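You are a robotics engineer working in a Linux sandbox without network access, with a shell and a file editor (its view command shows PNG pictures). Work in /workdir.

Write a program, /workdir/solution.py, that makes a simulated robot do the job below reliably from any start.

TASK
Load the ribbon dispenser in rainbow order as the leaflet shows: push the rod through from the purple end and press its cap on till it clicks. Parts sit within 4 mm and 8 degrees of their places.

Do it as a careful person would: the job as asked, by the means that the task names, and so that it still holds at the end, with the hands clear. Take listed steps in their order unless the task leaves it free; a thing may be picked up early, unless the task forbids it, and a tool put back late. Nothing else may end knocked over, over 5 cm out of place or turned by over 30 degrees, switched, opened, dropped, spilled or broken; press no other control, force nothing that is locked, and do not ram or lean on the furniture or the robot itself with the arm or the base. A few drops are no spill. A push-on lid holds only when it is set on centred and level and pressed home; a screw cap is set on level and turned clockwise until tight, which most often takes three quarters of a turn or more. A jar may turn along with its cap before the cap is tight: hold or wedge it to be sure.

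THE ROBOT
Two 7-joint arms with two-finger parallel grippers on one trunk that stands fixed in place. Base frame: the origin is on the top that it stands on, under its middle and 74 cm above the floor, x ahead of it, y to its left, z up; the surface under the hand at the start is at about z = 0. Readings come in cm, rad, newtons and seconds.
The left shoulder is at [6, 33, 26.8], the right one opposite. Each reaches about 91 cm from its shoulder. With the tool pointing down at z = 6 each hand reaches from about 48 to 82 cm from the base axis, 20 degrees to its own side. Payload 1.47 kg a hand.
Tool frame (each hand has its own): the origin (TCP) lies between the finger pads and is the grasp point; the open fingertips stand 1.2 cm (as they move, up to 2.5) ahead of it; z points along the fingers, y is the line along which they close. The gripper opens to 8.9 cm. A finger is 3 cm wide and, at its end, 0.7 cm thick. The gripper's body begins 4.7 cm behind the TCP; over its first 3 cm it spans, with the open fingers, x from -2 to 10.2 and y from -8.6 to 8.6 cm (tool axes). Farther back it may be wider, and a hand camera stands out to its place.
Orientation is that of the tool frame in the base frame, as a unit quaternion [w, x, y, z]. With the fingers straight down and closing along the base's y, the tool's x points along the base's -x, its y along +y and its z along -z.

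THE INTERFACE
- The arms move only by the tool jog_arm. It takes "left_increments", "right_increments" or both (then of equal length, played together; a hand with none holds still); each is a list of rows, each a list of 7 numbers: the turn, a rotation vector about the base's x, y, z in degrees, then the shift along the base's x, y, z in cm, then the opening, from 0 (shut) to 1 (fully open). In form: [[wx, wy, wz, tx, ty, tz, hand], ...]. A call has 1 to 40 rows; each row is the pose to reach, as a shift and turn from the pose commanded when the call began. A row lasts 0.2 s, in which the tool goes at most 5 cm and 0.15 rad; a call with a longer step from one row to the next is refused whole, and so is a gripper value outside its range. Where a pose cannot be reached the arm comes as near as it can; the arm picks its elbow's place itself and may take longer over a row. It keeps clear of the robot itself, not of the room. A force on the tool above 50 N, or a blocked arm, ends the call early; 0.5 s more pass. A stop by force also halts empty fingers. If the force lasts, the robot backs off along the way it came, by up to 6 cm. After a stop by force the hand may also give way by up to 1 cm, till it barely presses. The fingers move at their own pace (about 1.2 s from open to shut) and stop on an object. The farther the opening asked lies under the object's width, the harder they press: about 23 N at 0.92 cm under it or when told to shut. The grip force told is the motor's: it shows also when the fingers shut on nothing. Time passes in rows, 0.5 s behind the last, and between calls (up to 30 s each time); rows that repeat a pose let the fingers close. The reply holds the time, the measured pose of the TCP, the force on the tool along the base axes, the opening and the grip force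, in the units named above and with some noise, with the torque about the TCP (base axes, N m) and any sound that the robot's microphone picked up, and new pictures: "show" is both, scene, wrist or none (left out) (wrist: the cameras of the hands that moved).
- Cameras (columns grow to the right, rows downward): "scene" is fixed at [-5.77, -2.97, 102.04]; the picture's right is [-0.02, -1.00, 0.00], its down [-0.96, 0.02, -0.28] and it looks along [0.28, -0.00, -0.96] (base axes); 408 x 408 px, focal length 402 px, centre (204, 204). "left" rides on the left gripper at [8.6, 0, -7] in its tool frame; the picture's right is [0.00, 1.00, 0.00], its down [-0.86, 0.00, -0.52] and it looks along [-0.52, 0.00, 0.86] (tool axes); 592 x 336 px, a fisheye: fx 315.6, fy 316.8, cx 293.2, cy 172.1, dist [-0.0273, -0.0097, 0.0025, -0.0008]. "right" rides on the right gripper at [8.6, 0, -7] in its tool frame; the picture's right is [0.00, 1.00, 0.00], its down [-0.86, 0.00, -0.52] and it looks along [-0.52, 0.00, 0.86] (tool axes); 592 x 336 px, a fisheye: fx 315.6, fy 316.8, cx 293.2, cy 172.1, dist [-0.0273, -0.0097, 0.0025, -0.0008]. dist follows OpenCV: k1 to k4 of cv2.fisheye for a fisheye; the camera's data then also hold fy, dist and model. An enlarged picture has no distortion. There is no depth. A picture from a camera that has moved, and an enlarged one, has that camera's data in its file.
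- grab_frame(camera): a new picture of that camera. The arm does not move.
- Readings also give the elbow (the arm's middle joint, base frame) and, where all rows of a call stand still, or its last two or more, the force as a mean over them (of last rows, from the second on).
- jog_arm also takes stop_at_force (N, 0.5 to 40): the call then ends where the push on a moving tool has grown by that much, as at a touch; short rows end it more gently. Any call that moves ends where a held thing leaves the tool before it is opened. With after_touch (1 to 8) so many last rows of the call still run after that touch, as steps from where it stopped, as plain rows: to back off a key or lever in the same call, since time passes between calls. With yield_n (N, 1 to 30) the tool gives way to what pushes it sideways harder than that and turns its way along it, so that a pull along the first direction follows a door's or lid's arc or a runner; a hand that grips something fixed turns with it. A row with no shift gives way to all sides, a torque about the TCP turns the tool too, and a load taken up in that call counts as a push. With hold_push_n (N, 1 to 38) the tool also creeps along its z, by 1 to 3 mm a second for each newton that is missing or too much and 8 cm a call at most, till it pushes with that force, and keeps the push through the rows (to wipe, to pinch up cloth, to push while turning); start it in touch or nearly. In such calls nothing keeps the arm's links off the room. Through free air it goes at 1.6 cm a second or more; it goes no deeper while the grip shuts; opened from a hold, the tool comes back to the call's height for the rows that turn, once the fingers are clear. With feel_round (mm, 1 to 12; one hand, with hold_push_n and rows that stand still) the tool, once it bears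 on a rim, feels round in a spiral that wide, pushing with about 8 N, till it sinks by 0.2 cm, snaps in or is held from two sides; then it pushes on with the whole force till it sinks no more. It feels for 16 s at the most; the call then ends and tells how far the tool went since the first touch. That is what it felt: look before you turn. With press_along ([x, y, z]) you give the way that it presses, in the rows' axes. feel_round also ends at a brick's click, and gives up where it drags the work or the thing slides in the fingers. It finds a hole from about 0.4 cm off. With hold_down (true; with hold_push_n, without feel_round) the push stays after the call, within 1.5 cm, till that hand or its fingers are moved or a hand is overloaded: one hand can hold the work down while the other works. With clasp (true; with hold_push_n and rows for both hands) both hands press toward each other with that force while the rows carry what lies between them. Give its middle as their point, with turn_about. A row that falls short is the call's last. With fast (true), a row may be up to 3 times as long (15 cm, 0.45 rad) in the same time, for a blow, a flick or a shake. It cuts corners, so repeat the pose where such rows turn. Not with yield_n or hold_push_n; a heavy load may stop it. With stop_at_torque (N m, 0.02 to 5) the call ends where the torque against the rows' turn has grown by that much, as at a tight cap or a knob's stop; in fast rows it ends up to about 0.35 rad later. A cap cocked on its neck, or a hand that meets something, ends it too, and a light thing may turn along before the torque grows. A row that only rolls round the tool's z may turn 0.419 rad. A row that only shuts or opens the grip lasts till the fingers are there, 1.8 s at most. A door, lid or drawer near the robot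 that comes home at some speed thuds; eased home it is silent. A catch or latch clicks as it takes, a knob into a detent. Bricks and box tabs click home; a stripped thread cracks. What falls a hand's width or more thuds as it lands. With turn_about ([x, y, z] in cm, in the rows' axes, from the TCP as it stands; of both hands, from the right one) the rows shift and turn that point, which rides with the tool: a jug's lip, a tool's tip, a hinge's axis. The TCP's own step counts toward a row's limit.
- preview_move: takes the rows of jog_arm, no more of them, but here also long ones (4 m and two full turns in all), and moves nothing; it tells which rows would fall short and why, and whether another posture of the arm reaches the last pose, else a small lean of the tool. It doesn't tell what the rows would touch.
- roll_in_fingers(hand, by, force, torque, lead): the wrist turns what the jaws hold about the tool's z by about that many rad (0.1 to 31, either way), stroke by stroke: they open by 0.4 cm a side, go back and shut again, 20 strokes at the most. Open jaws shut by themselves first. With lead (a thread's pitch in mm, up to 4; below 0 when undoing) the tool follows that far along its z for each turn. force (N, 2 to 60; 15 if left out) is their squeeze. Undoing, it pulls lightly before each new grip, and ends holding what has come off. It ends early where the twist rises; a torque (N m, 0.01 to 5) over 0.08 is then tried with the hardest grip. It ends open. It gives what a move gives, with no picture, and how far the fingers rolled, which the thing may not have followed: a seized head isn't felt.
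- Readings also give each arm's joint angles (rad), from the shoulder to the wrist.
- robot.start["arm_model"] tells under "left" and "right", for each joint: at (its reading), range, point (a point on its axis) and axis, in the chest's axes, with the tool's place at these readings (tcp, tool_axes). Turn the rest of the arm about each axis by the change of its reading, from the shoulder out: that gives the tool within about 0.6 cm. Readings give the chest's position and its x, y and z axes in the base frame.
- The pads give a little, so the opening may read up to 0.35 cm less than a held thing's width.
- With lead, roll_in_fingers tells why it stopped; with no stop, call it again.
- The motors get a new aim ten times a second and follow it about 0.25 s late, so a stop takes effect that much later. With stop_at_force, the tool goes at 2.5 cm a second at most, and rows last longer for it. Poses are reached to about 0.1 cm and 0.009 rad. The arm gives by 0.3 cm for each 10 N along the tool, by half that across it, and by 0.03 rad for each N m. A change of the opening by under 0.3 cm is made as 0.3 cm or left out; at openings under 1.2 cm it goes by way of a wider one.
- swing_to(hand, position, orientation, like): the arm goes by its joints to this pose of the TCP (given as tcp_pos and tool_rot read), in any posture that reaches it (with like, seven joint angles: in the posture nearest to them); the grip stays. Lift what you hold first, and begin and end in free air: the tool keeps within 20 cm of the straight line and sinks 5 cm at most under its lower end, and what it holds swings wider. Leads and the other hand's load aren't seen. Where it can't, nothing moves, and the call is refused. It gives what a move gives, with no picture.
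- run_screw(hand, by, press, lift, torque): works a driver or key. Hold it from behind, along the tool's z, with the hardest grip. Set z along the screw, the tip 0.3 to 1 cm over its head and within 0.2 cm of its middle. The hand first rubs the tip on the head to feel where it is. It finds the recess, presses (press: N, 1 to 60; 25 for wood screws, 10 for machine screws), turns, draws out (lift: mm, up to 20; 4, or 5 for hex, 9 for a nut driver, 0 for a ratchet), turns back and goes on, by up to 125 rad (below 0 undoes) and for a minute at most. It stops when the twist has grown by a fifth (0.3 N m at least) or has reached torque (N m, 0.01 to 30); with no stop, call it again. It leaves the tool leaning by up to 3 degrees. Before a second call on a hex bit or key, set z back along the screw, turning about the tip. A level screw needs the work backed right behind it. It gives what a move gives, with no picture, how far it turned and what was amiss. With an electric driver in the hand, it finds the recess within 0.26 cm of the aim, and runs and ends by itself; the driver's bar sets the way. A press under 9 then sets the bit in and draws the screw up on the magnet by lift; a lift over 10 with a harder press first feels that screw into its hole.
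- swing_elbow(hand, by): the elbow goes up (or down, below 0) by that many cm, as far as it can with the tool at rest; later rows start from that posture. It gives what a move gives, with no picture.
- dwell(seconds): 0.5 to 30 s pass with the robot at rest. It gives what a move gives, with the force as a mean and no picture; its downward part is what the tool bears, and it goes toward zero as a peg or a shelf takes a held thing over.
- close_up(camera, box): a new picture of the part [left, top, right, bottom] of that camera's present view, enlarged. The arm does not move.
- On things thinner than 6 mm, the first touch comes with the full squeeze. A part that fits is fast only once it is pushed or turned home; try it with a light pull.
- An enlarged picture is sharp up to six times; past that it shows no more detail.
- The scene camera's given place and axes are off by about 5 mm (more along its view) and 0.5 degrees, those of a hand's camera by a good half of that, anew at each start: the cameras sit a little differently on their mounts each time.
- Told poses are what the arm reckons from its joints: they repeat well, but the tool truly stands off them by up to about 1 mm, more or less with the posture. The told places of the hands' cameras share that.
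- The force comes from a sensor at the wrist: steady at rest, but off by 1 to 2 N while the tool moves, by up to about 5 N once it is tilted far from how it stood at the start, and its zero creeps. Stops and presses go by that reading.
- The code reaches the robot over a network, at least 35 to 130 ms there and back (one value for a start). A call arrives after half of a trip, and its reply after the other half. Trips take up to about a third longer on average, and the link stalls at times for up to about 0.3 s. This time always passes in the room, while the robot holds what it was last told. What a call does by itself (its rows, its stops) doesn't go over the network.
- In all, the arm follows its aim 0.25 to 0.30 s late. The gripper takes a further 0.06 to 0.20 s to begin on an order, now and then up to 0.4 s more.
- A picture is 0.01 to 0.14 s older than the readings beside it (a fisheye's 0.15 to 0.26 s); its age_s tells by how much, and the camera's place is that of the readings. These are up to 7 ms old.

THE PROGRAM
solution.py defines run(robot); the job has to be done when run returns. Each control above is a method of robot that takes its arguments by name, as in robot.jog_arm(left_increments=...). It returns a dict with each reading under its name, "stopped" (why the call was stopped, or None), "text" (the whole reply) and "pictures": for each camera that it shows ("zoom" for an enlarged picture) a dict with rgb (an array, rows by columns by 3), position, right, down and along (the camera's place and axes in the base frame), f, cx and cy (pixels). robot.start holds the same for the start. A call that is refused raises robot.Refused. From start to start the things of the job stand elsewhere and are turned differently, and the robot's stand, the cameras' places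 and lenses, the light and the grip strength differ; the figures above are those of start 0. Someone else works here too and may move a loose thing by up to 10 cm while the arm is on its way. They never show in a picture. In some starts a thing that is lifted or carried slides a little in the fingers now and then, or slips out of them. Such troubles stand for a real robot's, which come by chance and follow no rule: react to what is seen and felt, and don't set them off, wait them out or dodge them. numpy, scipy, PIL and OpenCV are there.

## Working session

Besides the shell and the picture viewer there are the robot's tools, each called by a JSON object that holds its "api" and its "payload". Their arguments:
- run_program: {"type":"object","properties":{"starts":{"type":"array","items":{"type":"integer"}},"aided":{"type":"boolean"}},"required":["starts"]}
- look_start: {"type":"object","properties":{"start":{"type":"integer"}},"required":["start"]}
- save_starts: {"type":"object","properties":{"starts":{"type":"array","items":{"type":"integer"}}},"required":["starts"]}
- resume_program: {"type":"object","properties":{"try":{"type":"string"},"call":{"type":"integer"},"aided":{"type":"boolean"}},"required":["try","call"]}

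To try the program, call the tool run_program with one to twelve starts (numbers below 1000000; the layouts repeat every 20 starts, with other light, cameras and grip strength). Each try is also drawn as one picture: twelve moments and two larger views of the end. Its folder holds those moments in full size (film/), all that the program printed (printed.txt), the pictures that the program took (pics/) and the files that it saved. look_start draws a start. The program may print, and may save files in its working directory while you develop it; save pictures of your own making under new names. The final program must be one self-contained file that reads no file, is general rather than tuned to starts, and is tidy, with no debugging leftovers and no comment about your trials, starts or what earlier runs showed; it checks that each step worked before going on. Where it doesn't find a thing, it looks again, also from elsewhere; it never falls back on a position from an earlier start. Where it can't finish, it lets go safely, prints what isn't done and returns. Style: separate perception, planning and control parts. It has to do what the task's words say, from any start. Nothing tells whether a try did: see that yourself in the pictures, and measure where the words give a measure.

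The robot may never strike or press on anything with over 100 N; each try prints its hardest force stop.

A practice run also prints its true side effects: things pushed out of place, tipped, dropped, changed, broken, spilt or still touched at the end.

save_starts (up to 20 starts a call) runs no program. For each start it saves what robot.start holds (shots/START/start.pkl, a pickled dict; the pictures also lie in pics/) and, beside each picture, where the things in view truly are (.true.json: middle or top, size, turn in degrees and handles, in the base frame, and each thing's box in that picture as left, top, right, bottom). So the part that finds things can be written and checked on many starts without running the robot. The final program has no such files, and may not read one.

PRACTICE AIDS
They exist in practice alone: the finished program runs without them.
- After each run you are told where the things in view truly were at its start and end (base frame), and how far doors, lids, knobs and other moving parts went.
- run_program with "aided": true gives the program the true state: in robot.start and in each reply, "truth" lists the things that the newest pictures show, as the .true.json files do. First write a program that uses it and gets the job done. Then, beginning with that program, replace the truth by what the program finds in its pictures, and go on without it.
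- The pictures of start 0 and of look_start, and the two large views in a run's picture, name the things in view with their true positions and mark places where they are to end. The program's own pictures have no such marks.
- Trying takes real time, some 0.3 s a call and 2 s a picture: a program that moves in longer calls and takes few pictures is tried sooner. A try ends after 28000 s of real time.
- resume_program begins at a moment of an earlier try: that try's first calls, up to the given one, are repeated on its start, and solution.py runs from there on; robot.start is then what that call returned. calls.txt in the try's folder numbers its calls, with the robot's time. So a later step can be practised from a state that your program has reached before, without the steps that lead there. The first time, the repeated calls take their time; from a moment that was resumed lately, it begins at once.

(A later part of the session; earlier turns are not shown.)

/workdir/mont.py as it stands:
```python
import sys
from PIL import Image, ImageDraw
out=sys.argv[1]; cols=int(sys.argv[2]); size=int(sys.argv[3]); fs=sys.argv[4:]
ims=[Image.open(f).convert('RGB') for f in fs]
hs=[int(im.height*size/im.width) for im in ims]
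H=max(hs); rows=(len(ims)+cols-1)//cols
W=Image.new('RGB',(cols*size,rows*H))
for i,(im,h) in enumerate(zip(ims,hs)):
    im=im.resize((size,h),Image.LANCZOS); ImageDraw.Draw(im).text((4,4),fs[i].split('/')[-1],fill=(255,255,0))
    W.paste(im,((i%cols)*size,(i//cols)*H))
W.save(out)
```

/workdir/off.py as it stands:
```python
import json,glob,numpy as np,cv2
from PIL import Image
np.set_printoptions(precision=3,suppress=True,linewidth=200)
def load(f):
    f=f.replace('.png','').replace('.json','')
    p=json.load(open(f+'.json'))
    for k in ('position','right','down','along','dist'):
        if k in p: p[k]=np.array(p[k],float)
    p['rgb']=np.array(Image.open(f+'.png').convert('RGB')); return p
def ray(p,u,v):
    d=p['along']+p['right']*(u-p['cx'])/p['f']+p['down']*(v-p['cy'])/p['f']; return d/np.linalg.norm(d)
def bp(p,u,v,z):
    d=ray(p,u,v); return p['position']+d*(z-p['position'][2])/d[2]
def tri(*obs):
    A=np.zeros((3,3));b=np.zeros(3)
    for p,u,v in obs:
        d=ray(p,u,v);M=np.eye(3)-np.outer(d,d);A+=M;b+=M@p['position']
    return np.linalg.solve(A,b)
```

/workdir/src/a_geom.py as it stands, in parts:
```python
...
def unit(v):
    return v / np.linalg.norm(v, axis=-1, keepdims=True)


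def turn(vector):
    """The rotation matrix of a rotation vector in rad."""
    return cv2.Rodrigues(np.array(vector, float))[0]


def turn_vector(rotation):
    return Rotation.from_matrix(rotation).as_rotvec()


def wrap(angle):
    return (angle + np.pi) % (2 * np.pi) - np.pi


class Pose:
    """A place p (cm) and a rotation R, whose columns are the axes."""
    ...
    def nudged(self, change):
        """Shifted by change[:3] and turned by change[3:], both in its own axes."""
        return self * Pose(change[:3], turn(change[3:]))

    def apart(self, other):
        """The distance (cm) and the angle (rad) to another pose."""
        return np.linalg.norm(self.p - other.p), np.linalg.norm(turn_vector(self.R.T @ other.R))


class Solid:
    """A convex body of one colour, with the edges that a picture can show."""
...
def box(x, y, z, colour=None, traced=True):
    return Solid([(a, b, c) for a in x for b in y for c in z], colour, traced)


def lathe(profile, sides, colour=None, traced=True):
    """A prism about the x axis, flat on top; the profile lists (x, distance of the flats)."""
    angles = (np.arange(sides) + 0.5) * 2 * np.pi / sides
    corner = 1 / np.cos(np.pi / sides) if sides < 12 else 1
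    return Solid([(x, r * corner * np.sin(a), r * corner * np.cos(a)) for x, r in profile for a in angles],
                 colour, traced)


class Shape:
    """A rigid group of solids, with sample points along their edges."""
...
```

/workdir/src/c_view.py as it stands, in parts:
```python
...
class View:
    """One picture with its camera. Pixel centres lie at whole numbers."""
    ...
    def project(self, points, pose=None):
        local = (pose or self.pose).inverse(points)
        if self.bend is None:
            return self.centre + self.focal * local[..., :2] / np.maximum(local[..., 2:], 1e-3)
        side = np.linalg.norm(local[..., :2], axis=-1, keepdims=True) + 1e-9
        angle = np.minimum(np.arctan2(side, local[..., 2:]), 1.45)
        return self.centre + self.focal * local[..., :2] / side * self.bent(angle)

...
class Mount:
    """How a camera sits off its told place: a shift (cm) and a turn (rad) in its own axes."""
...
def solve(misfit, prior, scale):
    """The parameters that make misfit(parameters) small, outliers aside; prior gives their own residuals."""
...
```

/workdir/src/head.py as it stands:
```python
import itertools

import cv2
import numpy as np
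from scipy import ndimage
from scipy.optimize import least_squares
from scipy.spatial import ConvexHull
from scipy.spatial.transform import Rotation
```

```bash
cd /workdir; grep -A1 TOUCH runs/004_start8/printed.txt | cut -c1-70; P=runs/004_start8/pics; ls $P/*zoom.png | tr '\n' ' '; python3 mont.py v/m.png 4 592 $(ls $P/*zoom.png)
```

```text
TOUCH 8.9 8.89 [20.98, -3.97, 1.21] [0.0, -0.2, 0.9] stopped in row 21
    [20.98, -3.97, 1.22] [-0.2, -0.2, 0.8]
--
TOUCH 6.5 6.47 [20.99, -3.99, 2.0] [-0.1, -0.4, 0.8] stopped in row 16
    [20.99, -3.98, 2.0] [-0.2, -0.4, 0.7]
--
TOUCH 5.3 5.28 [21.07, -4.03, 2.24] [-0.6, 0.0, 0.9] stopped in row 14
    [21.07, -4.03, 2.24] [-0.5, 0.1, 0.9]
--
TOUCH 3.5 3.46 [20.97, -4.01, 2.47] [0.2, -0.5, 1.2] stopped in row 12
    [20.98, -4.01, 2.47] [0.1, -0.3, 0.9]
--
TOUCH 2.4 2.42 [20.99, -4.02, 2.53] [0.1, 0.0, 0.8] stopped in row 12 
    [20.99, -4.03, 2.53] [0.0, 0.0, 0.5]
--
TOUCH 0.9 0.8 [21.03, -3.98, 2.5] [0.4, -0.2, 0.8] stopped in row 12 (
    [21.02, -3.98, 2.5] [0.3, 0.0, 0.6]
--
TOUCH 0 0.0 [20.96, -4.01, 2.43] [-0.1, -0.4, 0.5] stopped in row 13 (
    [20.96, -3.99, 2.43] [-0.1, -0.2, 0.2]
runs/004_start8/pics/013_zoom.png runs/004_start8/pics/033_zoom.png runs/004_start8/pics/053_zoom.png runs/004_start8/pics/072_zoom.png runs/004_start8/pics/080_zoom.png runs/004_start8/pics/085_zoom.png runs/004_start8/pics/090_zoom.png runs/004_start8/pics/093_zoom.png runs/004_start8/pics/097_zoom.png runs/004_start8/pics/103_zoom.png runs/004_start8/pics/106_zoom.png 
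```

View /workdir/v/m.png

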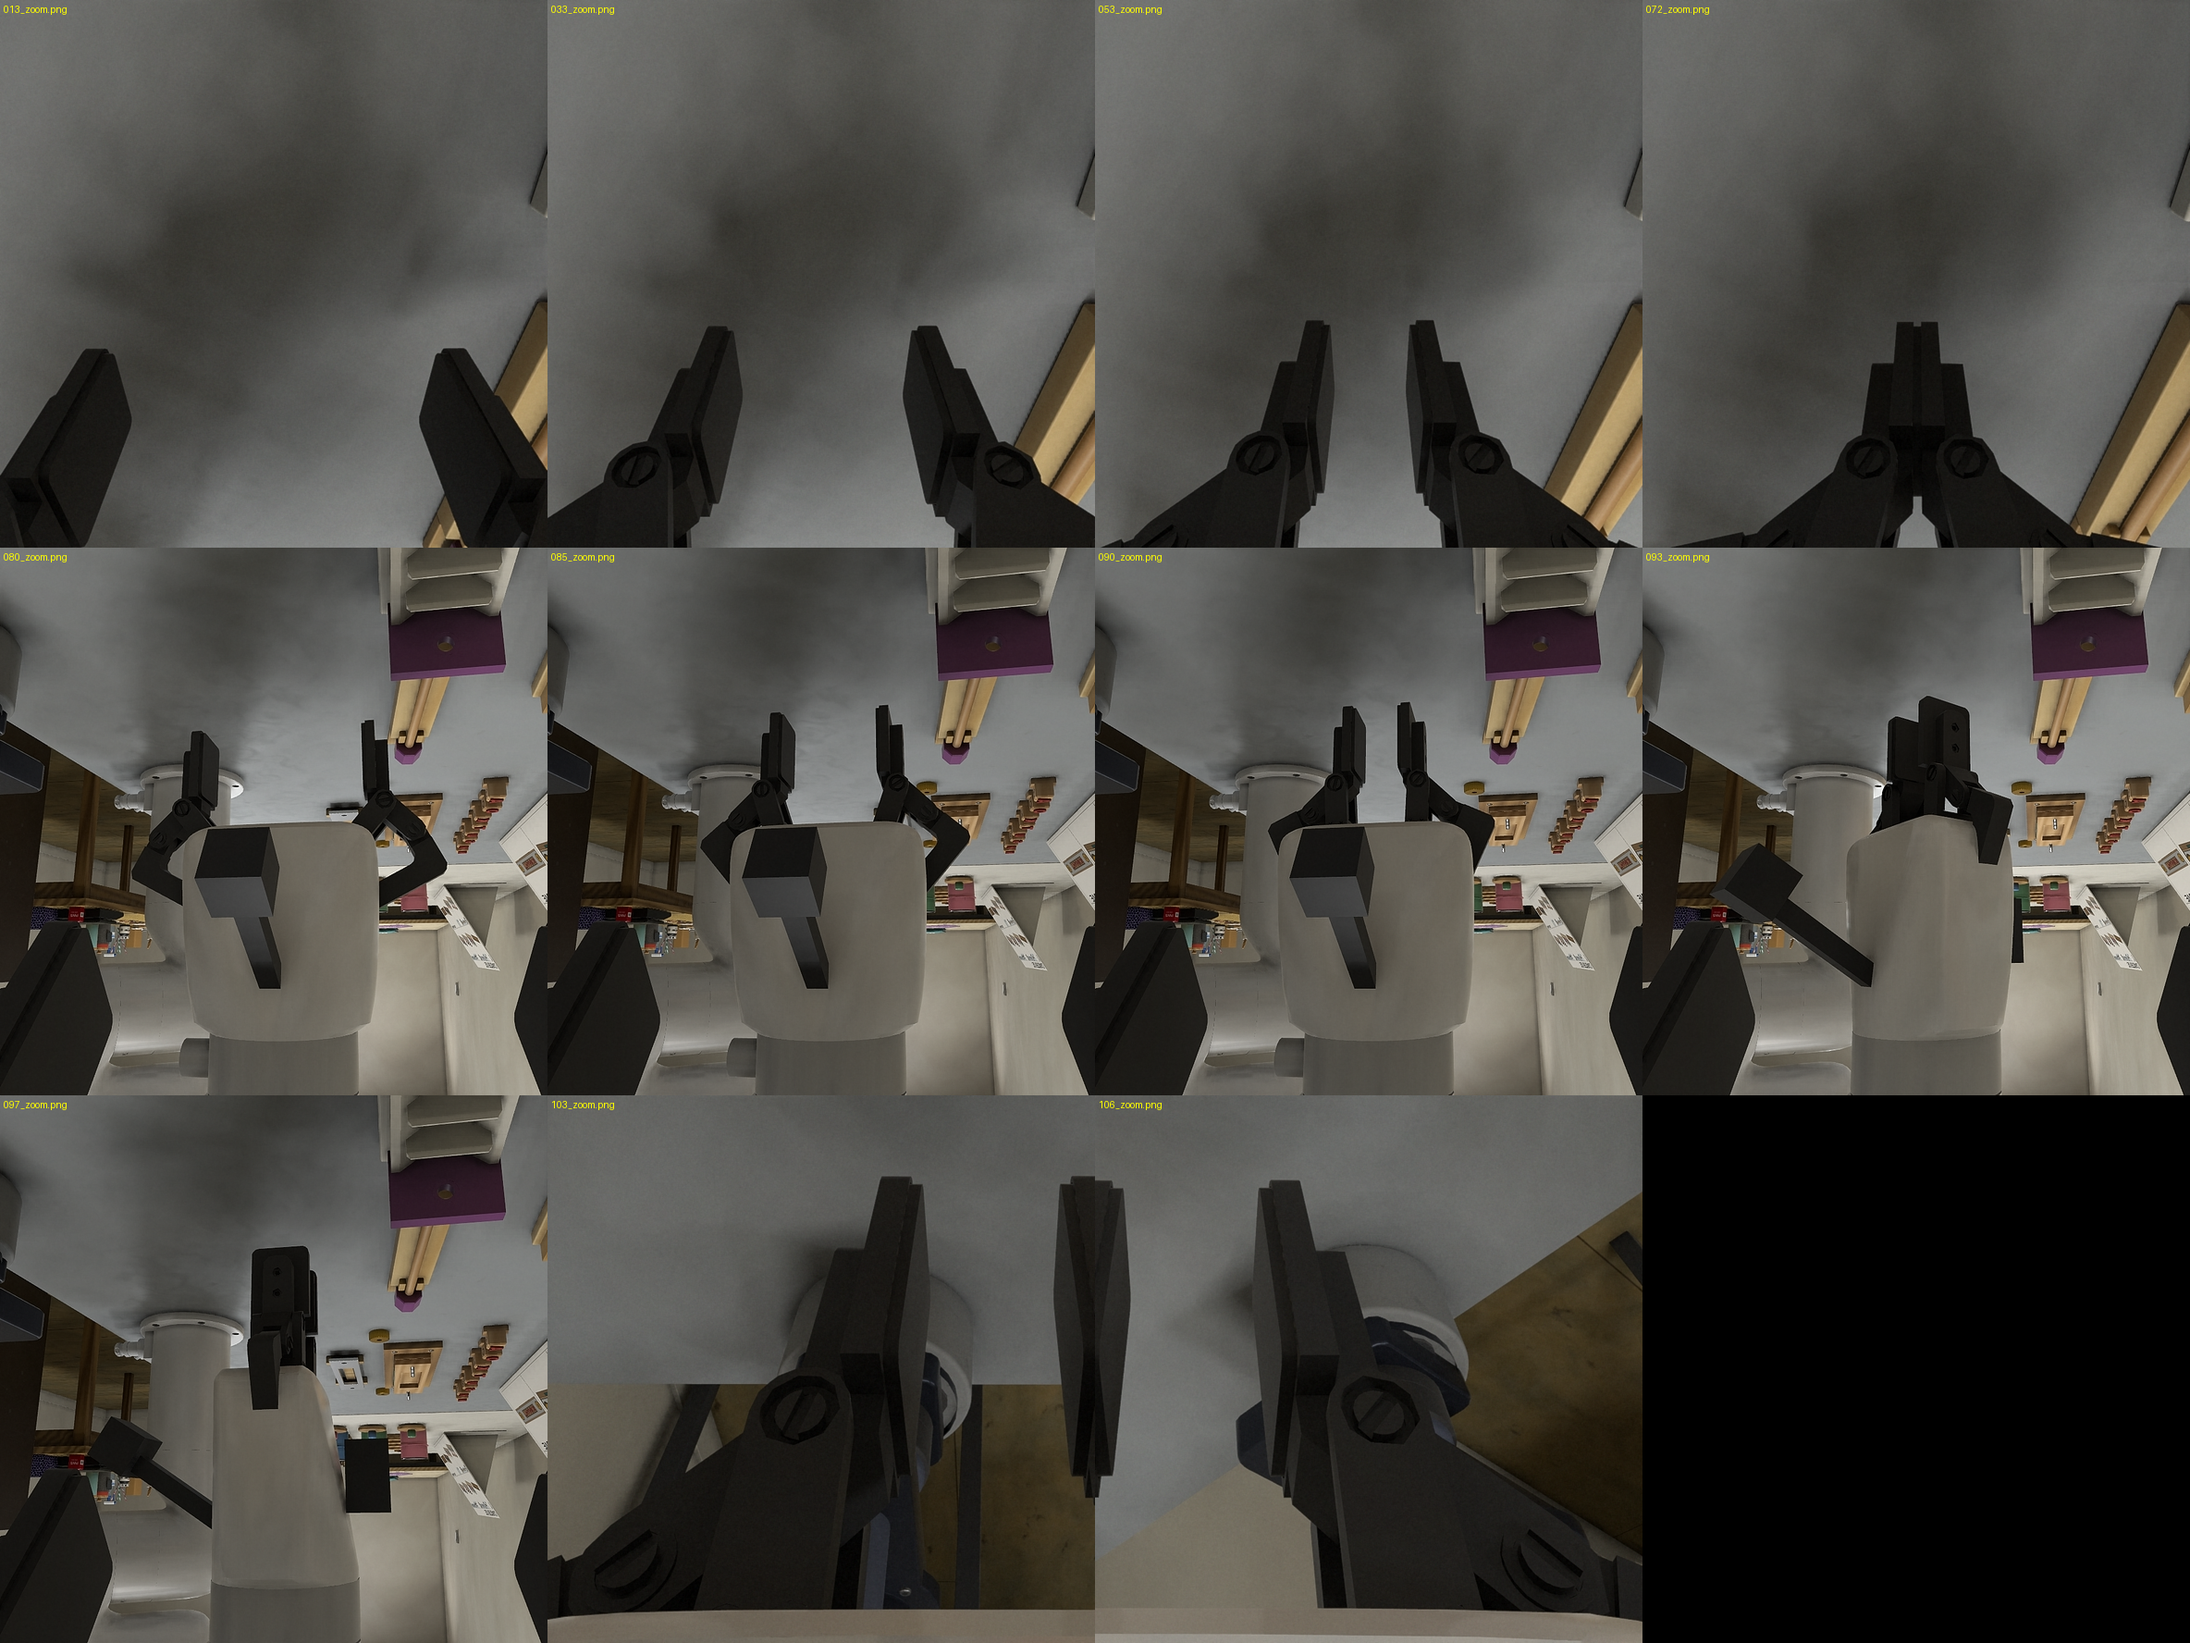

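```bash
cd /workdir; python3 -c "
from off import *
import pickle
P='runs/004_start8/pics/'
def pl(n,pts,y=0):
    p=load(P+n+'_zoom'); out=[]
    for u,v in pts:
        d=ray(p,(u%553)*592/553,(v%553)*592/553); X=p['position']+d*(y-p['position'][1])/d[1]; out.append((X-[24,0,10])[[0,2]])
    print(n,np.round(out,2).tolist())
pl('080',[(133,880),(452,873),(184,860),(383,850),(290,832),(393,750),(370,728),(400,805),(440,850),(182,1065),(212,1065),(362,1065)])
pl('085',[(707,855),(980,845),(918,790)]); pl('090',[(1281,838),(1510,828),(1443,785)])
pl('097',[(90,1470),(115,1430),(163,1465),(215,1390),(215,1595),(362,1595),(350,1453),(395,1527),(318,1385)])
pl('097',[(254,1262),(311,1260),(254,1325)],1.9)
S=lambda i:pickle.load(open(f'shots/{i}/start.pkl','rb'))['pictures']['scene']
o=lambda i,u,v:(S(i),(u%612)/1.5,(v%612)/1.5)
print('bracket L',tri(o(10,318,455),o(8,268,1139),o(13,200,1048),o(14,760,1043),o(6,1013,428),o(7,1422,466)))
print('bracket R',tri(o(10,366,455),o(8,324,1141),o(13,226,1073),o(14,795,1070),o(6,1045,403),o(7,1460,483)))
print('bracket R low',tri(o(13,227,1086),o(14,796,1082),o(15,165,478),o(12,1317,357)))
print('pole foot',tri(o(13,150,1088),o(14,722,1106),o(6,1075,463),o(15,80,492),o(1,816,463)))
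# leaflet, start 3 (centre 60.4,2.1 yaw -95) and 1
for i,uv in ((3,(353,853)),(3,(502,994)),(3,(584,952)),(1,(895,238)),(1,(1028,381)),(1,(1121,340))): print(i,bp(*o(i,*uv),0))
for i,uv in ((3,(430,714)),(3,(580,880)),(4,(993,619)),(9,(977,677))): print(i,bp(*o(i,*uv),26.5))
"
```

```text
080 [[-8.85, 6.61], [8.75, 6.67], [-5.9, 5.55], [5.22, 5.33], [0.15, 4.15], [5.97, -0.35], [4.73, -1.76], [6.22, 2.87], [8.21, 5.43], [-5.4, 16.27], [-3.81, 16.23], [3.83, 16.08]]
085 [[-7.7, 5.21], [7.55, 5.14], [4.34, 1.92]]
090 [[-6.51, 4.26], [6.38, 4.17], [2.79, 1.55]]
097 [[-11.24, 8.64], [-9.95, 6.41], [-6.95, 8.43], [-4.15, 4.28], [-3.7, 15.13], [3.86, 15.02], [3.4, 7.97], [5.61, 11.76], [1.71, 4.21]]
097 [[-1.57, -2.47], [1.62, -2.35], [-1.49, 1.23]]
bracket L [7.487 2.427 9.152]
bracket R [ 7.489 -2.66   9.206]
bracket R low [ 6.797 -2.96   9.74 ]
pole foot [-0.737  0.077 11.538]
3 [54.073 24.67   0.   ]
3 [ 50.715 -17.802   0.   ]
3 [ 69.075 -19.585   0.   ]
1 [41.118 43.059  0.   ]
1 [35.109  1.882  0.   ]
1 [52.895 -1.023  0.   ]
3 [68.292 22.43  26.5  ]
3 [ 52.26  -22.567  26.5  ]
4 [66.659 29.097 26.5  ]
9 [57.422 -8.261 26.5  ]
```

```bash
cd /workdir; cat > src/b_models.py <<'EOF'
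# ---------------------------------------------------------------- the things and the robot, in cm
# Every part has its x along the rod's line: the cradle's toward its purple wall, the rod's from the
# middle of its knob toward its tip, and the cap's toward its hole.

RAINBOW = ("red", "orange", "yellow", "green", "blue")  # from the white wall to the purple one
SLOT_PITCH, AXLE_HEIGHT = 2.56, 4.22
WALL_INSIDE, WALL_OUTSIDE, WALL_WIDTH, TROUGH_WIDTH = 6.25, 7.12, 6.2, 5.9
SPOOL_RADIUS, SPOOL_HALF = 2.65, 1.04
KNOB_RADIUS, KNOB_HALF, SHAFT_RADIUS, ROD_REACH, ROD_REST_HEIGHT = 1.2, 1.3, 0.4, 17.1, 2.0
FULL_GAP = 8.9
HAND_CAMERA = Pose([8.6, 0, -7], np.column_stack([Y, unit(np.array([-0.8564, 0, -0.5164])),
                                                  unit(np.array([-0.5164, 0, 0.8564]))]))


def disc(x, radius, height=0.0, colour=None):
    """A circle drawn on a face that looks along x, away from the part's middle."""
    return Solid(lathe([(x - 0.005, radius), (x + 0.005, radius)], 20).corners + Z * height, colour)


def cradle_shape():
    solids = [box((-7.5, 7.5), (-3.6, 3.6), (0, 1.25), traced=False)]
    for side, colour in ((1, "purple"), (-1, None)):
        solids.append(box((side * WALL_INSIDE, side * WALL_OUTSIDE), (-3.1, 3.1), (1.25, 5.8), colour))
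        solids.append(Solid([(x, side * y, z) for x in (-WALL_OUTSIDE - 0.01, WALL_OUTSIDE + 0.01)
                             for y, z in ((2.95, 1.25), (2.95, 2.75), (2.45, 2.75), (0.5, 1.27))]))
        solids += [disc(x, 0.72 if x == max(side * WALL_INSIDE, side * WALL_OUTSIDE) else 0.455, AXLE_HEIGHT, colour)
                   for x in (side * WALL_INSIDE, side * WALL_OUTSIDE)]
    for k in (-1.5, -0.5, 0.5, 1.5):
        solids.append(Solid([(k * SLOT_PITCH + side * x, y, z) for side in (1, -1) for y in (-2.15, 2.15)
                             for x, z in ((0.155, 1.3), (0.155, 3.17), (0.055, 3.6))]))
    return Shape(solids)


def spool_shape(colour):
    solids = [lathe([(-0.91, 2.5), (0.91, 2.5)], 36, colour)]
    for side in (1, -1):
        solids += [lathe([(side * 0.91, SPOOL_RADIUS), (side * SPOOL_HALF, SPOOL_RADIUS)], 36),
                   disc(side * SPOOL_HALF, 2.06, colour=colour), disc(side * (SPOOL_HALF + 0.01), 1.28),
                   disc(side * (SPOOL_HALF + 0.02), 0.78)]
    return Shape(solids)


def knob_solid():
    return lathe([(-KNOB_HALF, 1.0), (-1.1, KNOB_RADIUS), (1.2, KNOB_RADIUS), (KNOB_HALF, 1.1)], 8, "purple")


def shaft_solid():
    return lathe([(KNOB_HALF, SHAFT_RADIUS), (ROD_REACH - 0.35, SHAFT_RADIUS), (ROD_REACH, 0.17)], 24)


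SHAPES = {"cradle": cradle_shape(), "rod": Shape([knob_solid(), shaft_solid()], 0.2),
          "cap": Shape([knob_solid()], 0.15), **{colour: spool_shape(colour) for colour in RAINBOW}}


def fingertip(gap):
    """How far the fingertips stand ahead of the TCP; they swing on links."""
    return float(np.interp(gap, (0, 0.8, 2.4, 3.5, 5.3, 6.5, 7.7, 8.9), (2.43, 2.5, 2.53, 2.47, 2.24, 2, 1.66, 1.2)))
EOF
cat > src/e_kin.py <<'EOF'
# ---------------------------------------------------------------- planning: postures

ELBOW_LIMIT = 33.0  # the room may end close beside the arm: the left elbow stays over or inside its base


class Kinematics:
    def __init__(self, start, hand):
        model, chest = start["arm_model"][hand], np.array(start["chest position"])
        self.side = 1 if hand == "left" else -1
        self.at, self.limits = np.array(model["at"]), np.array(model["range"])
        self.points, self.axes = np.array(model["point"]) + chest, unit(np.array(model["axis"]))
        self.tool = Pose(model["tcp"] + chest, Rotation.from_matrix(np.transpose(model["tool_axes"])).as_matrix())
        self.shoulder = self.points[0]

    def chain(self, joints):
        """The tool's pose, and a point and the axis of each joint."""
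        link, points, axes = Pose(), [], []
        for point, axis, angle in zip(self.points, self.axes, joints - self.at):
            points.append(link(point))
            axes.append(link.R @ axis)
            rotation = turn(axis * angle)
            link = link * Pose(point - rotation @ point, rotation)
        return link * self.tool, np.array(points), np.array(axes)

    def upright(self, pose):
        """A rough elbow-up posture for a tool that points down."""
        line = pose.p - self.shoulder
        bearing = np.arctan2(line[1], line[0])
        return np.array([-self.side * bearing, 0, 0, 2.2, 0, 1, -self.side * wrap(bearing - pose.yaw)])

    def posture(self, pose, seed=None):
        """Joint angles that reach the pose with the elbow up, off the wall and the wrist off its stop, or None."""
        joints = self.upright(pose) if seed is None else np.array(seed, float)
        for _ in range(40):
            tool, points, axes = self.chain(joints)
            error = np.r_[(pose.p - tool.p) / 30, cv2.Rodrigues(pose.R @ tool.R.T)[0].ravel()]
            slope = np.r_[np.cross(axes, tool.p - points).T / 30, axes.T]
            outward = np.r_[np.cross(axes[:3], points[3] - points[:3])[:, 1], 0, 0, 0, 0]
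            wishes = [(np.eye(7)[2], -joints[2], 0.004),
                      (outward, ELBOW_LIMIT - points[3, 1], 0.003 * (points[3, 1] > ELBOW_LIMIT)),
                      (np.eye(7)[6], np.clip(joints[6], -2.5, 2.5) - joints[6], 0.006 * (abs(joints[6]) > 2.5))]
            slope = np.vstack([slope] + [row * weight for row, _, weight in wishes])
            wanted = np.r_[error, [value * weight for _, value, weight in wishes]]
            step = np.linalg.solve(slope.T @ slope + 1e-5 * np.eye(7), slope.T @ wanted)
            joints += step * min(1, 0.3 / np.abs(step).max())
            if np.abs(step).max() < 3e-3:
                break
        inside = np.all((joints > self.limits[:, 0] + 0.12) & (joints < self.limits[:, 1] - 0.12))
        good = np.abs(error).max() < 3e-3 and inside and joints[3] > 0.75 and points[3, 1] < ELBOW_LIMIT + 2.5
        return joints if good else None


def pointing_down(position, camera_bearing):
    """The tool pose with the fingers straight down and the camera standing out in this direction."""
    return Pose(position, turn(Z * camera_bearing) @ np.diag([1.0, -1, -1]))
EOF
cat > src/g_control.py <<'EOF'
# ---------------------------------------------------------------- control: arms and cameras

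class Trouble(Exception):
    """A step did not go as it should."""


class Rig:
    """The robot, its newest readings, and what it has heard."""

    def __init__(self, robot):
        self.robot, self.reading = robot, robot.start
        self.left, self.right = self.arms = [Arm(self, hand) for hand in ("left", "right")]
        self.scene = Camera(self, "scene", Mount(0.6, 0.009))

    def move(self, control, **arguments):
        try:
            self.reading = getattr(self.robot, control)(**arguments)
        except self.robot.Refused as refusal:
            raise Trouble("%s was refused: %s" % (control, refusal)) from refusal
        return self.reading

    def other(self, arm):
        return self.right if arm is self.left else self.left


class Camera:
    def __init__(self, rig, name, mount, arm=None):
        self.rig, self.name, self.mount, self.arm = rig, name, mount, arm
        self.whole = View(rig.robot.start["pictures"][name], mount)

    def told(self):
        return self.arm.pose * HAND_CAMERA if self.arm else self.whole.told

    def picture(self):
        return View(self.rig.robot.grab_frame(camera=self.name)["pictures"][self.name], self.mount)

    def close_up(self, points):
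        """An enlarged picture that takes in these points as far as the camera sees them, or None."""
        pixels = self.whole.project(points, self.told().nudged(self.mount.error))
        low, high = np.maximum(pixels.min(axis=0), 0), np.minimum(pixels.max(axis=0), self.whole.size)
        if np.any(high - low < 4):
            return None
        half = np.minimum(max((high - low).max(), 60), self.whole.size) / 2
        middle = np.clip((low + high) / 2, half, self.whole.size - half)
        reply = self.rig.robot.close_up(camera=self.name, box=[int(v) for v in (*(middle - half), *(middle + half))])
        return View(reply["pictures"]["zoom"], self.mount)


class Arm:
    def __init__(self, rig, hand):
        self.rig, self.hand = rig, hand
        self.kinematics = Kinematics(rig.robot.start, hand)
        self.side = self.kinematics.side
        self.aim, self.opening = self.pose, FULL_GAP
        self.camera = Camera(rig, hand, Mount(0.3, 0.006), self)

    def read(self, name):
        return np.array(self.rig.reading["%s_%s" % (self.hand, name)], float)

    @property
    def pose(self):
        return Pose(self.read("tcp_pos"), Rotation.from_quat(np.roll(self.read("tool_rot"), -1)).as_matrix())

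    @property
    def gap(self):
        return float(self.read("finger_gap"))

    @property
    def joints(self):
        return self.read("joint angles")

    def arrived(self, goal, reply):
        self.aim = self.pose if reply["stopped"] else goal
        return reply["stopped"]

    def jog(self, *goals, step=3.0, **options):
        """Straight lines through these poses, then a moment's rest. Returns why it was stopped, or None."""
        rows, last = [], self.aim
        for goal in goals:
            distance, angle = last.apart(goal)
            count, spin = int(max(distance / step, angle / 0.1)) + 1, turn_vector(goal.R @ last.R.T)
            for share in np.arange(1, count + 1) / count:
                rows.append([*np.degrees(turn_vector(turn(spin * share) @ last.R @ self.aim.R.T)),
                             *(last.p + (goal.p - last.p) * share - self.aim.p), self.opening / FULL_GAP])
            last = goal
        rows = np.array(rows + rows[-1:]).tolist()
        return self.arrived(last, self.rig.move("jog_arm", **{self.hand + "_increments": rows}, **options))

    def fingers(self, opening):
        self.opening = float(np.clip(opening, 0, FULL_GAP))
        rows = [[0, 0, 0, 0, 0, 0, self.opening / FULL_GAP]] * 3
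        return self.arrived(self.aim, self.rig.move("jog_arm", **{self.hand + "_increments": rows}))

    def swing(self, goal, joints):
        orientation = np.roll(Rotation.from_matrix(goal.R).as_quat(), 1)
        return self.arrived(goal, self.rig.move("swing_to", hand=self.hand, position=goal.p.tolist(),
                                                orientation=orientation.tolist(), like=joints.tolist()))
EOF
cat > build.sh <<'EOF'
#!/bin/bash
# usage: build.sh out files...
out=$1; shift
python3 - "$out" "$@" <<'PY'
import sys
open(sys.argv[1],'w').write('\n\n\n'.join(open(f).read().strip('\n') for f in sys.argv[2:])+'\n')
PY
EOF
chmod +x build.sh
cat > t_survey.py <<'EOF'
def run(robot):
    np.set_printoptions(precision=2,suppress=True,linewidth=200)
    rig=Rig(robot)
    truth={t['name']:t for t in robot.start['truth']}
    def go(arm,pose):
        q=arm.kinematics.posture(pose)
        if q is None: print('no posture',pose); return False
        st=arm.swing(pose,q)
        if st or np.abs(q-arm.joints).max()>0.1 or arm.read('elbow')[1]>35.5: print(arm.hand,pose,st,q,arm.joints,arm.read('elbow'))
        return True
    park={a:pointing_down([36,35,26] if a.side>0 else [36,-38,28],a.side*np.pi/2) for a in rig.arms}
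    for arm in sorted(rig.arms,key=lambda a:a.side*a.pose.p[1]): go(arm,park[arm])
    rig.scene.picture()
    for arm in rig.arms:
        for y in (28,8):
            go(arm,pointing_down([34,arm.side*y,25],arm.side*np.pi/2)); arm.jog(arm.aim)
            arm.camera.picture()
        robot.close_up(camera=arm.hand,box=[125,0,461,336])
        for t in robot.grab_frame(camera=arm.hand).get('truth',[]): truth[t['name']]=t
        go(arm,park[arm])
    C=np.array(truth['dispenser cradle']['centre'])
    if C[0]<20: return
    for arm in rig.arms:
        if arm.side*C[1]<-13: continue
        for k in range(3):
            b=arm.side*(np.pi/2-k*np.pi/2)
            if go(arm,pointing_down([C[0]+3*np.cos(b),C[1]+3*np.sin(b),17],b)):
                arm.jog(arm.aim); robot.close_up(camera=arm.hand,box=[125,0,461,336])
        go(arm,park[arm])
    print(rig.reading['time'],rig.reading['text'][-200:])
EOF
./build.sh solution.py src/head.py src/a_geom.py src/b_models.py src/c_view.py src/e_kin.py src/g_control.py t_survey.py; python3 -c "
import pickle
exec(open('solution.py').read())
np.set_printoptions(precision=2,suppress=True,linewidth=200)
s=pickle.load(open('shots/8/start.pkl','rb'))
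for h in ('left','right'):
    k=Kinematics(s,h)
    for p in ([36,35,26],[34,28,25],[34,8,25],[25,20,15],[22,18,4],[30,10,15],[40,-20,5],[20,-5,5]):
        P=pointing_down([p[0],p[1]*k.side,p[2]],k.side*np.pi/2); q=k.posture(P); print(h,p,q,None if q is None else k.chain(q)[1][3])
"
```

```text
left [36, 35, 26] [-0.07 -0.61  0.    2.49  0.    1.26  1.5 ] [-6.49 32.16 53.79]
left [34, 28, 25] [ 0.04 -0.68  0.11  2.56  0.07  1.26  1.68] [-8.27 33.01 52.91]
left [34, 8, 25] [ 0.33 -0.36  0.36  2.31  0.13  1.17  2.18] [ 0.12 33.07 55.97]
left [25, 20, 15] None None
left [22, 18, 4] None None
left [30, 10, 15] None None
left [40, -20, 5] [ 1.04  0.74 -0.05  1.5   0.04  0.9   2.55] [18.26 12.72 44.83]
left [20, -5, 5] [ 1.33  0.12 -0.11  2.49  0.03  0.53  2.77] [ 8.68 24.6  55.23]
right [36, 35, 26] [-0.07 -0.61  0.    2.49  0.    1.26  1.5 ] [ -6.49 -32.17  53.79]
right [34, 28, 25] [ 0.18 -0.67  0.    2.56  0.    1.25  1.75] [ -7.9  -35.49  52.99]
right [34, 8, 25] [ 0.73 -0.33  0.    2.31  0.    1.16  2.3 ] [  2.6  -36.06  56.21]
right [25, 20, 15] [ 0.6  -0.83  0.    2.93 -0.    1.04  2.17] [ -8.83 -43.18  50.5 ]
right [22, 18, 4] None None
right [30, 10, 15] [ 0.76 -0.36  0.    2.64  0.    0.86  2.34] [  2.1  -36.76  56.06]
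right [40, -20, 5] [ 1.04  0.74 -0.05  1.5   0.04  0.9   2.55] [ 18.27 -12.72  44.83]
right [20, -5, 5] [ 1.33  0.12 -0.11  2.49  0.03  0.53  2.77] [  8.69 -24.6   55.23]
```

```bash
cd /workdir; ls; ls src; cat build.sh; for f in src/head.py src/a_geom.py src/b_models.py; do echo "=== $f"; cat $f; done
```

```text
build.sh
colstat.py
d1.py
dimfit.py
lib0.py
mont.py
off.py
pics
runs
shots
solution.py
src
start0
t_survey.py
v
a_geom.py
b_models.py
c_view.py
e_kin.py
g_control.py
head.py
#!/bin/bash
# usage: build.sh out files...
out=$1; shift
python3 - "$out" "$@" <<'PY'
import sys
open(sys.argv[1],'w').write('\n\n\n'.join(open(f).read().strip('\n') for f in sys.argv[2:])+'\n')
PY
=== src/head.py
import itertools

import cv2
import numpy as np
from scipy import ndimage
from scipy.optimize import least_squares
from scipy.spatial import ConvexHull
from scipy.spatial.transform import Rotation
=== src/a_geom.py
# ---------------------------------------------------------------- geometry

X, Y, Z = np.eye(3)


def unit(v):
    return v / np.linalg.norm(v, axis=-1, keepdims=True)


def turn(vector):
    """The rotation matrix of a rotation vector in rad."""
    return cv2.Rodrigues(np.array(vector, float))[0]


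def turn_vector(rotation):
    return Rotation.from_matrix(rotation).as_rotvec()


def wrap(angle):
    return (angle + np.pi) % (2 * np.pi) - np.pi


class Pose:
    """A place p (cm) and a rotation R, whose columns are the axes."""

    def __init__(self, p=(0, 0, 0), R=np.eye(3)):
        self.p, self.R = np.array(p, float), np.array(R, float)

    @staticmethod
    def level(p, yaw):
        return Pose(p, turn(Z * yaw))

    def __mul__(self, other):
        return Pose(self(other.p), self.R @ other.R)

    def __call__(self, points):
        return np.asarray(points, float) @ self.R.T + self.p

    def __repr__(self):
        return "[%.2f %.2f %.2f] heading %.1f slope %.1f" % (
            *self.p, np.degrees(self.yaw), np.degrees(np.arcsin(np.clip(self.axis[2], -1, 1))))

    @property
    def inverse(self):
        return Pose(-self.R.T @ self.p, self.R.T)

    @property
    def axis(self):
        return self.R[:, 0]

    @property
    def yaw(self):
        return np.arctan2(self.R[1, 0], self.R[0, 0])

    def shifted(self, by):
        return Pose(self.p + by, self.R)

    def nudged(self, change):
        """Shifted by change[:3] and turned by change[3:], both in its own axes."""
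        return self * Pose(change[:3], turn(change[3:]))

    def apart(self, other):
        """The distance (cm) and the angle (rad) to another pose."""
        return np.linalg.norm(self.p - other.p), np.linalg.norm(turn_vector(self.R.T @ other.R))


class Solid:
    """A convex body of one colour, with the edges that a picture can show."""

    def __init__(self, corners, colour=None, traced=True):
        self.corners, self.colour, self.traced = np.array(corners, float), colour, traced
        hull = ConvexHull(self.corners)
        self.planes, face = np.unique(hull.equations.round(5) + 0.0, axis=0, return_inverse=True)
        face = face.ravel()
        edges = [(*np.delete(triangle, k), face[i], face[j])
                 for i, triangle in enumerate(hull.simplices) for k, j in enumerate(hull.neighbors[i])
                 if i < j and hull.equations[i, :3] @ hull.equations[j, :3] < 0.9999]
        self.edges = np.array(edges)


def box(x, y, z, colour=None, traced=True):
    return Solid([(a, b, c) for a in x for b in y for c in z], colour, traced)


def lathe(profile, sides, colour=None, traced=True):
    """A prism about the x axis, flat on top; the profile lists (x, distance of the flats)."""
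    angles = (np.arange(sides) + 0.5) * 2 * np.pi / sides
    corner = 1 / np.cos(np.pi / sides) if sides < 12 else 1
    return Solid([(x, r * corner * np.sin(a), r * corner * np.cos(a)) for x, r in profile for a in angles],
                 colour, traced)


class Shape:
    """A rigid group of solids, with sample points along their edges."""

    def __init__(self, solids, spacing=0.3):
        self.solids = solids
        self.corners = np.concatenate([s.corners for s in solids])
        samples = []
        for solid in (s for s in solids if s.traced):
            for a, b, one, other in solid.edges:
                start, line = solid.corners[a], solid.corners[b] - solid.corners[a]
                count = max(1, round(np.linalg.norm(line) / spacing))
                samples += [(start + line * (k + 0.5) / count, unit(line),
                             solid.planes[one, :3], solid.planes[other, :3]) for k in range(count)]
        self.points, self.tangents, self.normal_a, self.normal_b = np.reshape(samples, (-1, 4, 3)).swapaxes(0, 1)
        self.sharp = np.sum(self.normal_a * self.normal_b, axis=1) < 0.85


def cast(bodies, origin, rays):
    """Distance and colour of what each unit ray meets first among bodies, a list of (shape, pose)."""
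    depth, colour = np.full(len(rays), np.inf), np.full(len(rays), "", object)
    for shape, pose in bodies:
        start, local = pose.inverse(origin), rays @ pose.R
        for solid in shape.solids:
            slope = local @ solid.planes[:, :3].T
            slope[slope == 0] = 1e-12
            reach = -(solid.planes[:, :3] @ start + solid.planes[:, 3]) / slope
            enter = np.where(slope < 0, reach, -np.inf).max(axis=1)
            leave = np.where(slope > 0, reach, np.inf).min(axis=1)
            hit = (enter > 0) & (enter < leave) & (enter < depth)
            depth[hit], colour[hit] = enter[hit], solid.colour or "plain"
    return depth, colour
=== src/b_models.py
# ---------------------------------------------------------------- the things and the robot, in cm
# Every part has its x along the rod's line: the cradle's toward its purple wall, the rod's from the
# middle of its knob toward its tip, and the cap's toward its hole.

RAINBOW = ("red", "orange", "yellow", "green", "blue")  # from the white wall to the purple one
SLOT_PITCH, AXLE_HEIGHT = 2.56, 4.22
WALL_INSIDE, WALL_OUTSIDE, WALL_WIDTH, TROUGH_WIDTH = 6.25, 7.12, 6.2, 5.9
SPOOL_RADIUS, SPOOL_HALF = 2.65, 1.04
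KNOB_RADIUS, KNOB_HALF, SHAFT_RADIUS, ROD_REACH, ROD_REST_HEIGHT = 1.2, 1.3, 0.4, 17.1, 2.0
FULL_GAP = 8.9
HAND_CAMERA = Pose([8.6, 0, -7], np.column_stack([Y, unit(np.array([-0.8564, 0, -0.5164])),
                                                  unit(np.array([-0.5164, 0, 0.8564]))]))


def disc(x, radius, height=0.0, colour=None):
    """A circle drawn on a face that looks along x, away from the part's middle."""
    return Solid(lathe([(x - 0.005, radius), (x + 0.005, radius)], 20).corners + Z * height, colour)


def cradle_shape():
    solids = [box((-7.5, 7.5), (-3.6, 3.6), (0, 1.25), traced=False)]
    for side, colour in ((1, "purple"), (-1, None)):
        solids.append(box((side * WALL_INSIDE, side * WALL_OUTSIDE), (-3.1, 3.1), (1.25, 5.8), colour))
        solids.append(Solid([(x, side * y, z) for x in (-WALL_OUTSIDE - 0.01, WALL_OUTSIDE + 0.01)
                             for y, z in ((2.95, 1.25), (2.95, 2.75), (2.45, 2.75), (0.5, 1.27))]))
        solids += [disc(x, 0.72 if x == max(side * WALL_INSIDE, side * WALL_OUTSIDE) else 0.455, AXLE_HEIGHT, colour)
                   for x in (side * WALL_INSIDE, side * WALL_OUTSIDE)]
    for k in (-1.5, -0.5, 0.5, 1.5):
        solids.append(Solid([(k * SLOT_PITCH + side * x, y, z) for side in (1, -1) for y in (-2.15, 2.15)
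                             for x, z in ((0.155, 1.3), (0.155, 3.17), (0.055, 3.6))]))
    return Shape(solids)


def spool_shape(colour):
    solids = [lathe([(-0.91, 2.5), (0.91, 2.5)], 36, colour)]
    for side in (1, -1):
        solids += [lathe([(side * 0.91, SPOOL_RADIUS), (side * SPOOL_HALF, SPOOL_RADIUS)], 36),
                   disc(side * SPOOL_HALF, 2.06, colour=colour), disc(side * (SPOOL_HALF + 0.01), 1.28),
                   disc(side * (SPOOL_HALF + 0.02), 0.78)]
    return Shape(solids)


def knob_solid():
    return lathe([(-KNOB_HALF, 1.0), (-1.1, KNOB_RADIUS), (1.2, KNOB_RADIUS), (KNOB_HALF, 1.1)], 8, "purple")


def shaft_solid():
    return lathe([(KNOB_HALF, SHAFT_RADIUS), (ROD_REACH - 0.35, SHAFT_RADIUS), (ROD_REACH, 0.17)], 24)


SHAPES = {"cradle": cradle_shape(), "rod": Shape([knob_solid(), shaft_solid()], 0.2),
          "cap": Shape([knob_solid()], 0.15), **{colour: spool_shape(colour) for colour in RAINBOW}}


def fingertip(gap):
    """How far the fingertips stand ahead of the TCP; they swing on links."""
    return float(np.interp(gap, (0, 0.8, 2.4, 3.5, 5.3, 6.5, 7.7, 8.9), (2.43, 2.5, 2.53, 2.47, 2.24, 2, 1.66, 1.2)))
```

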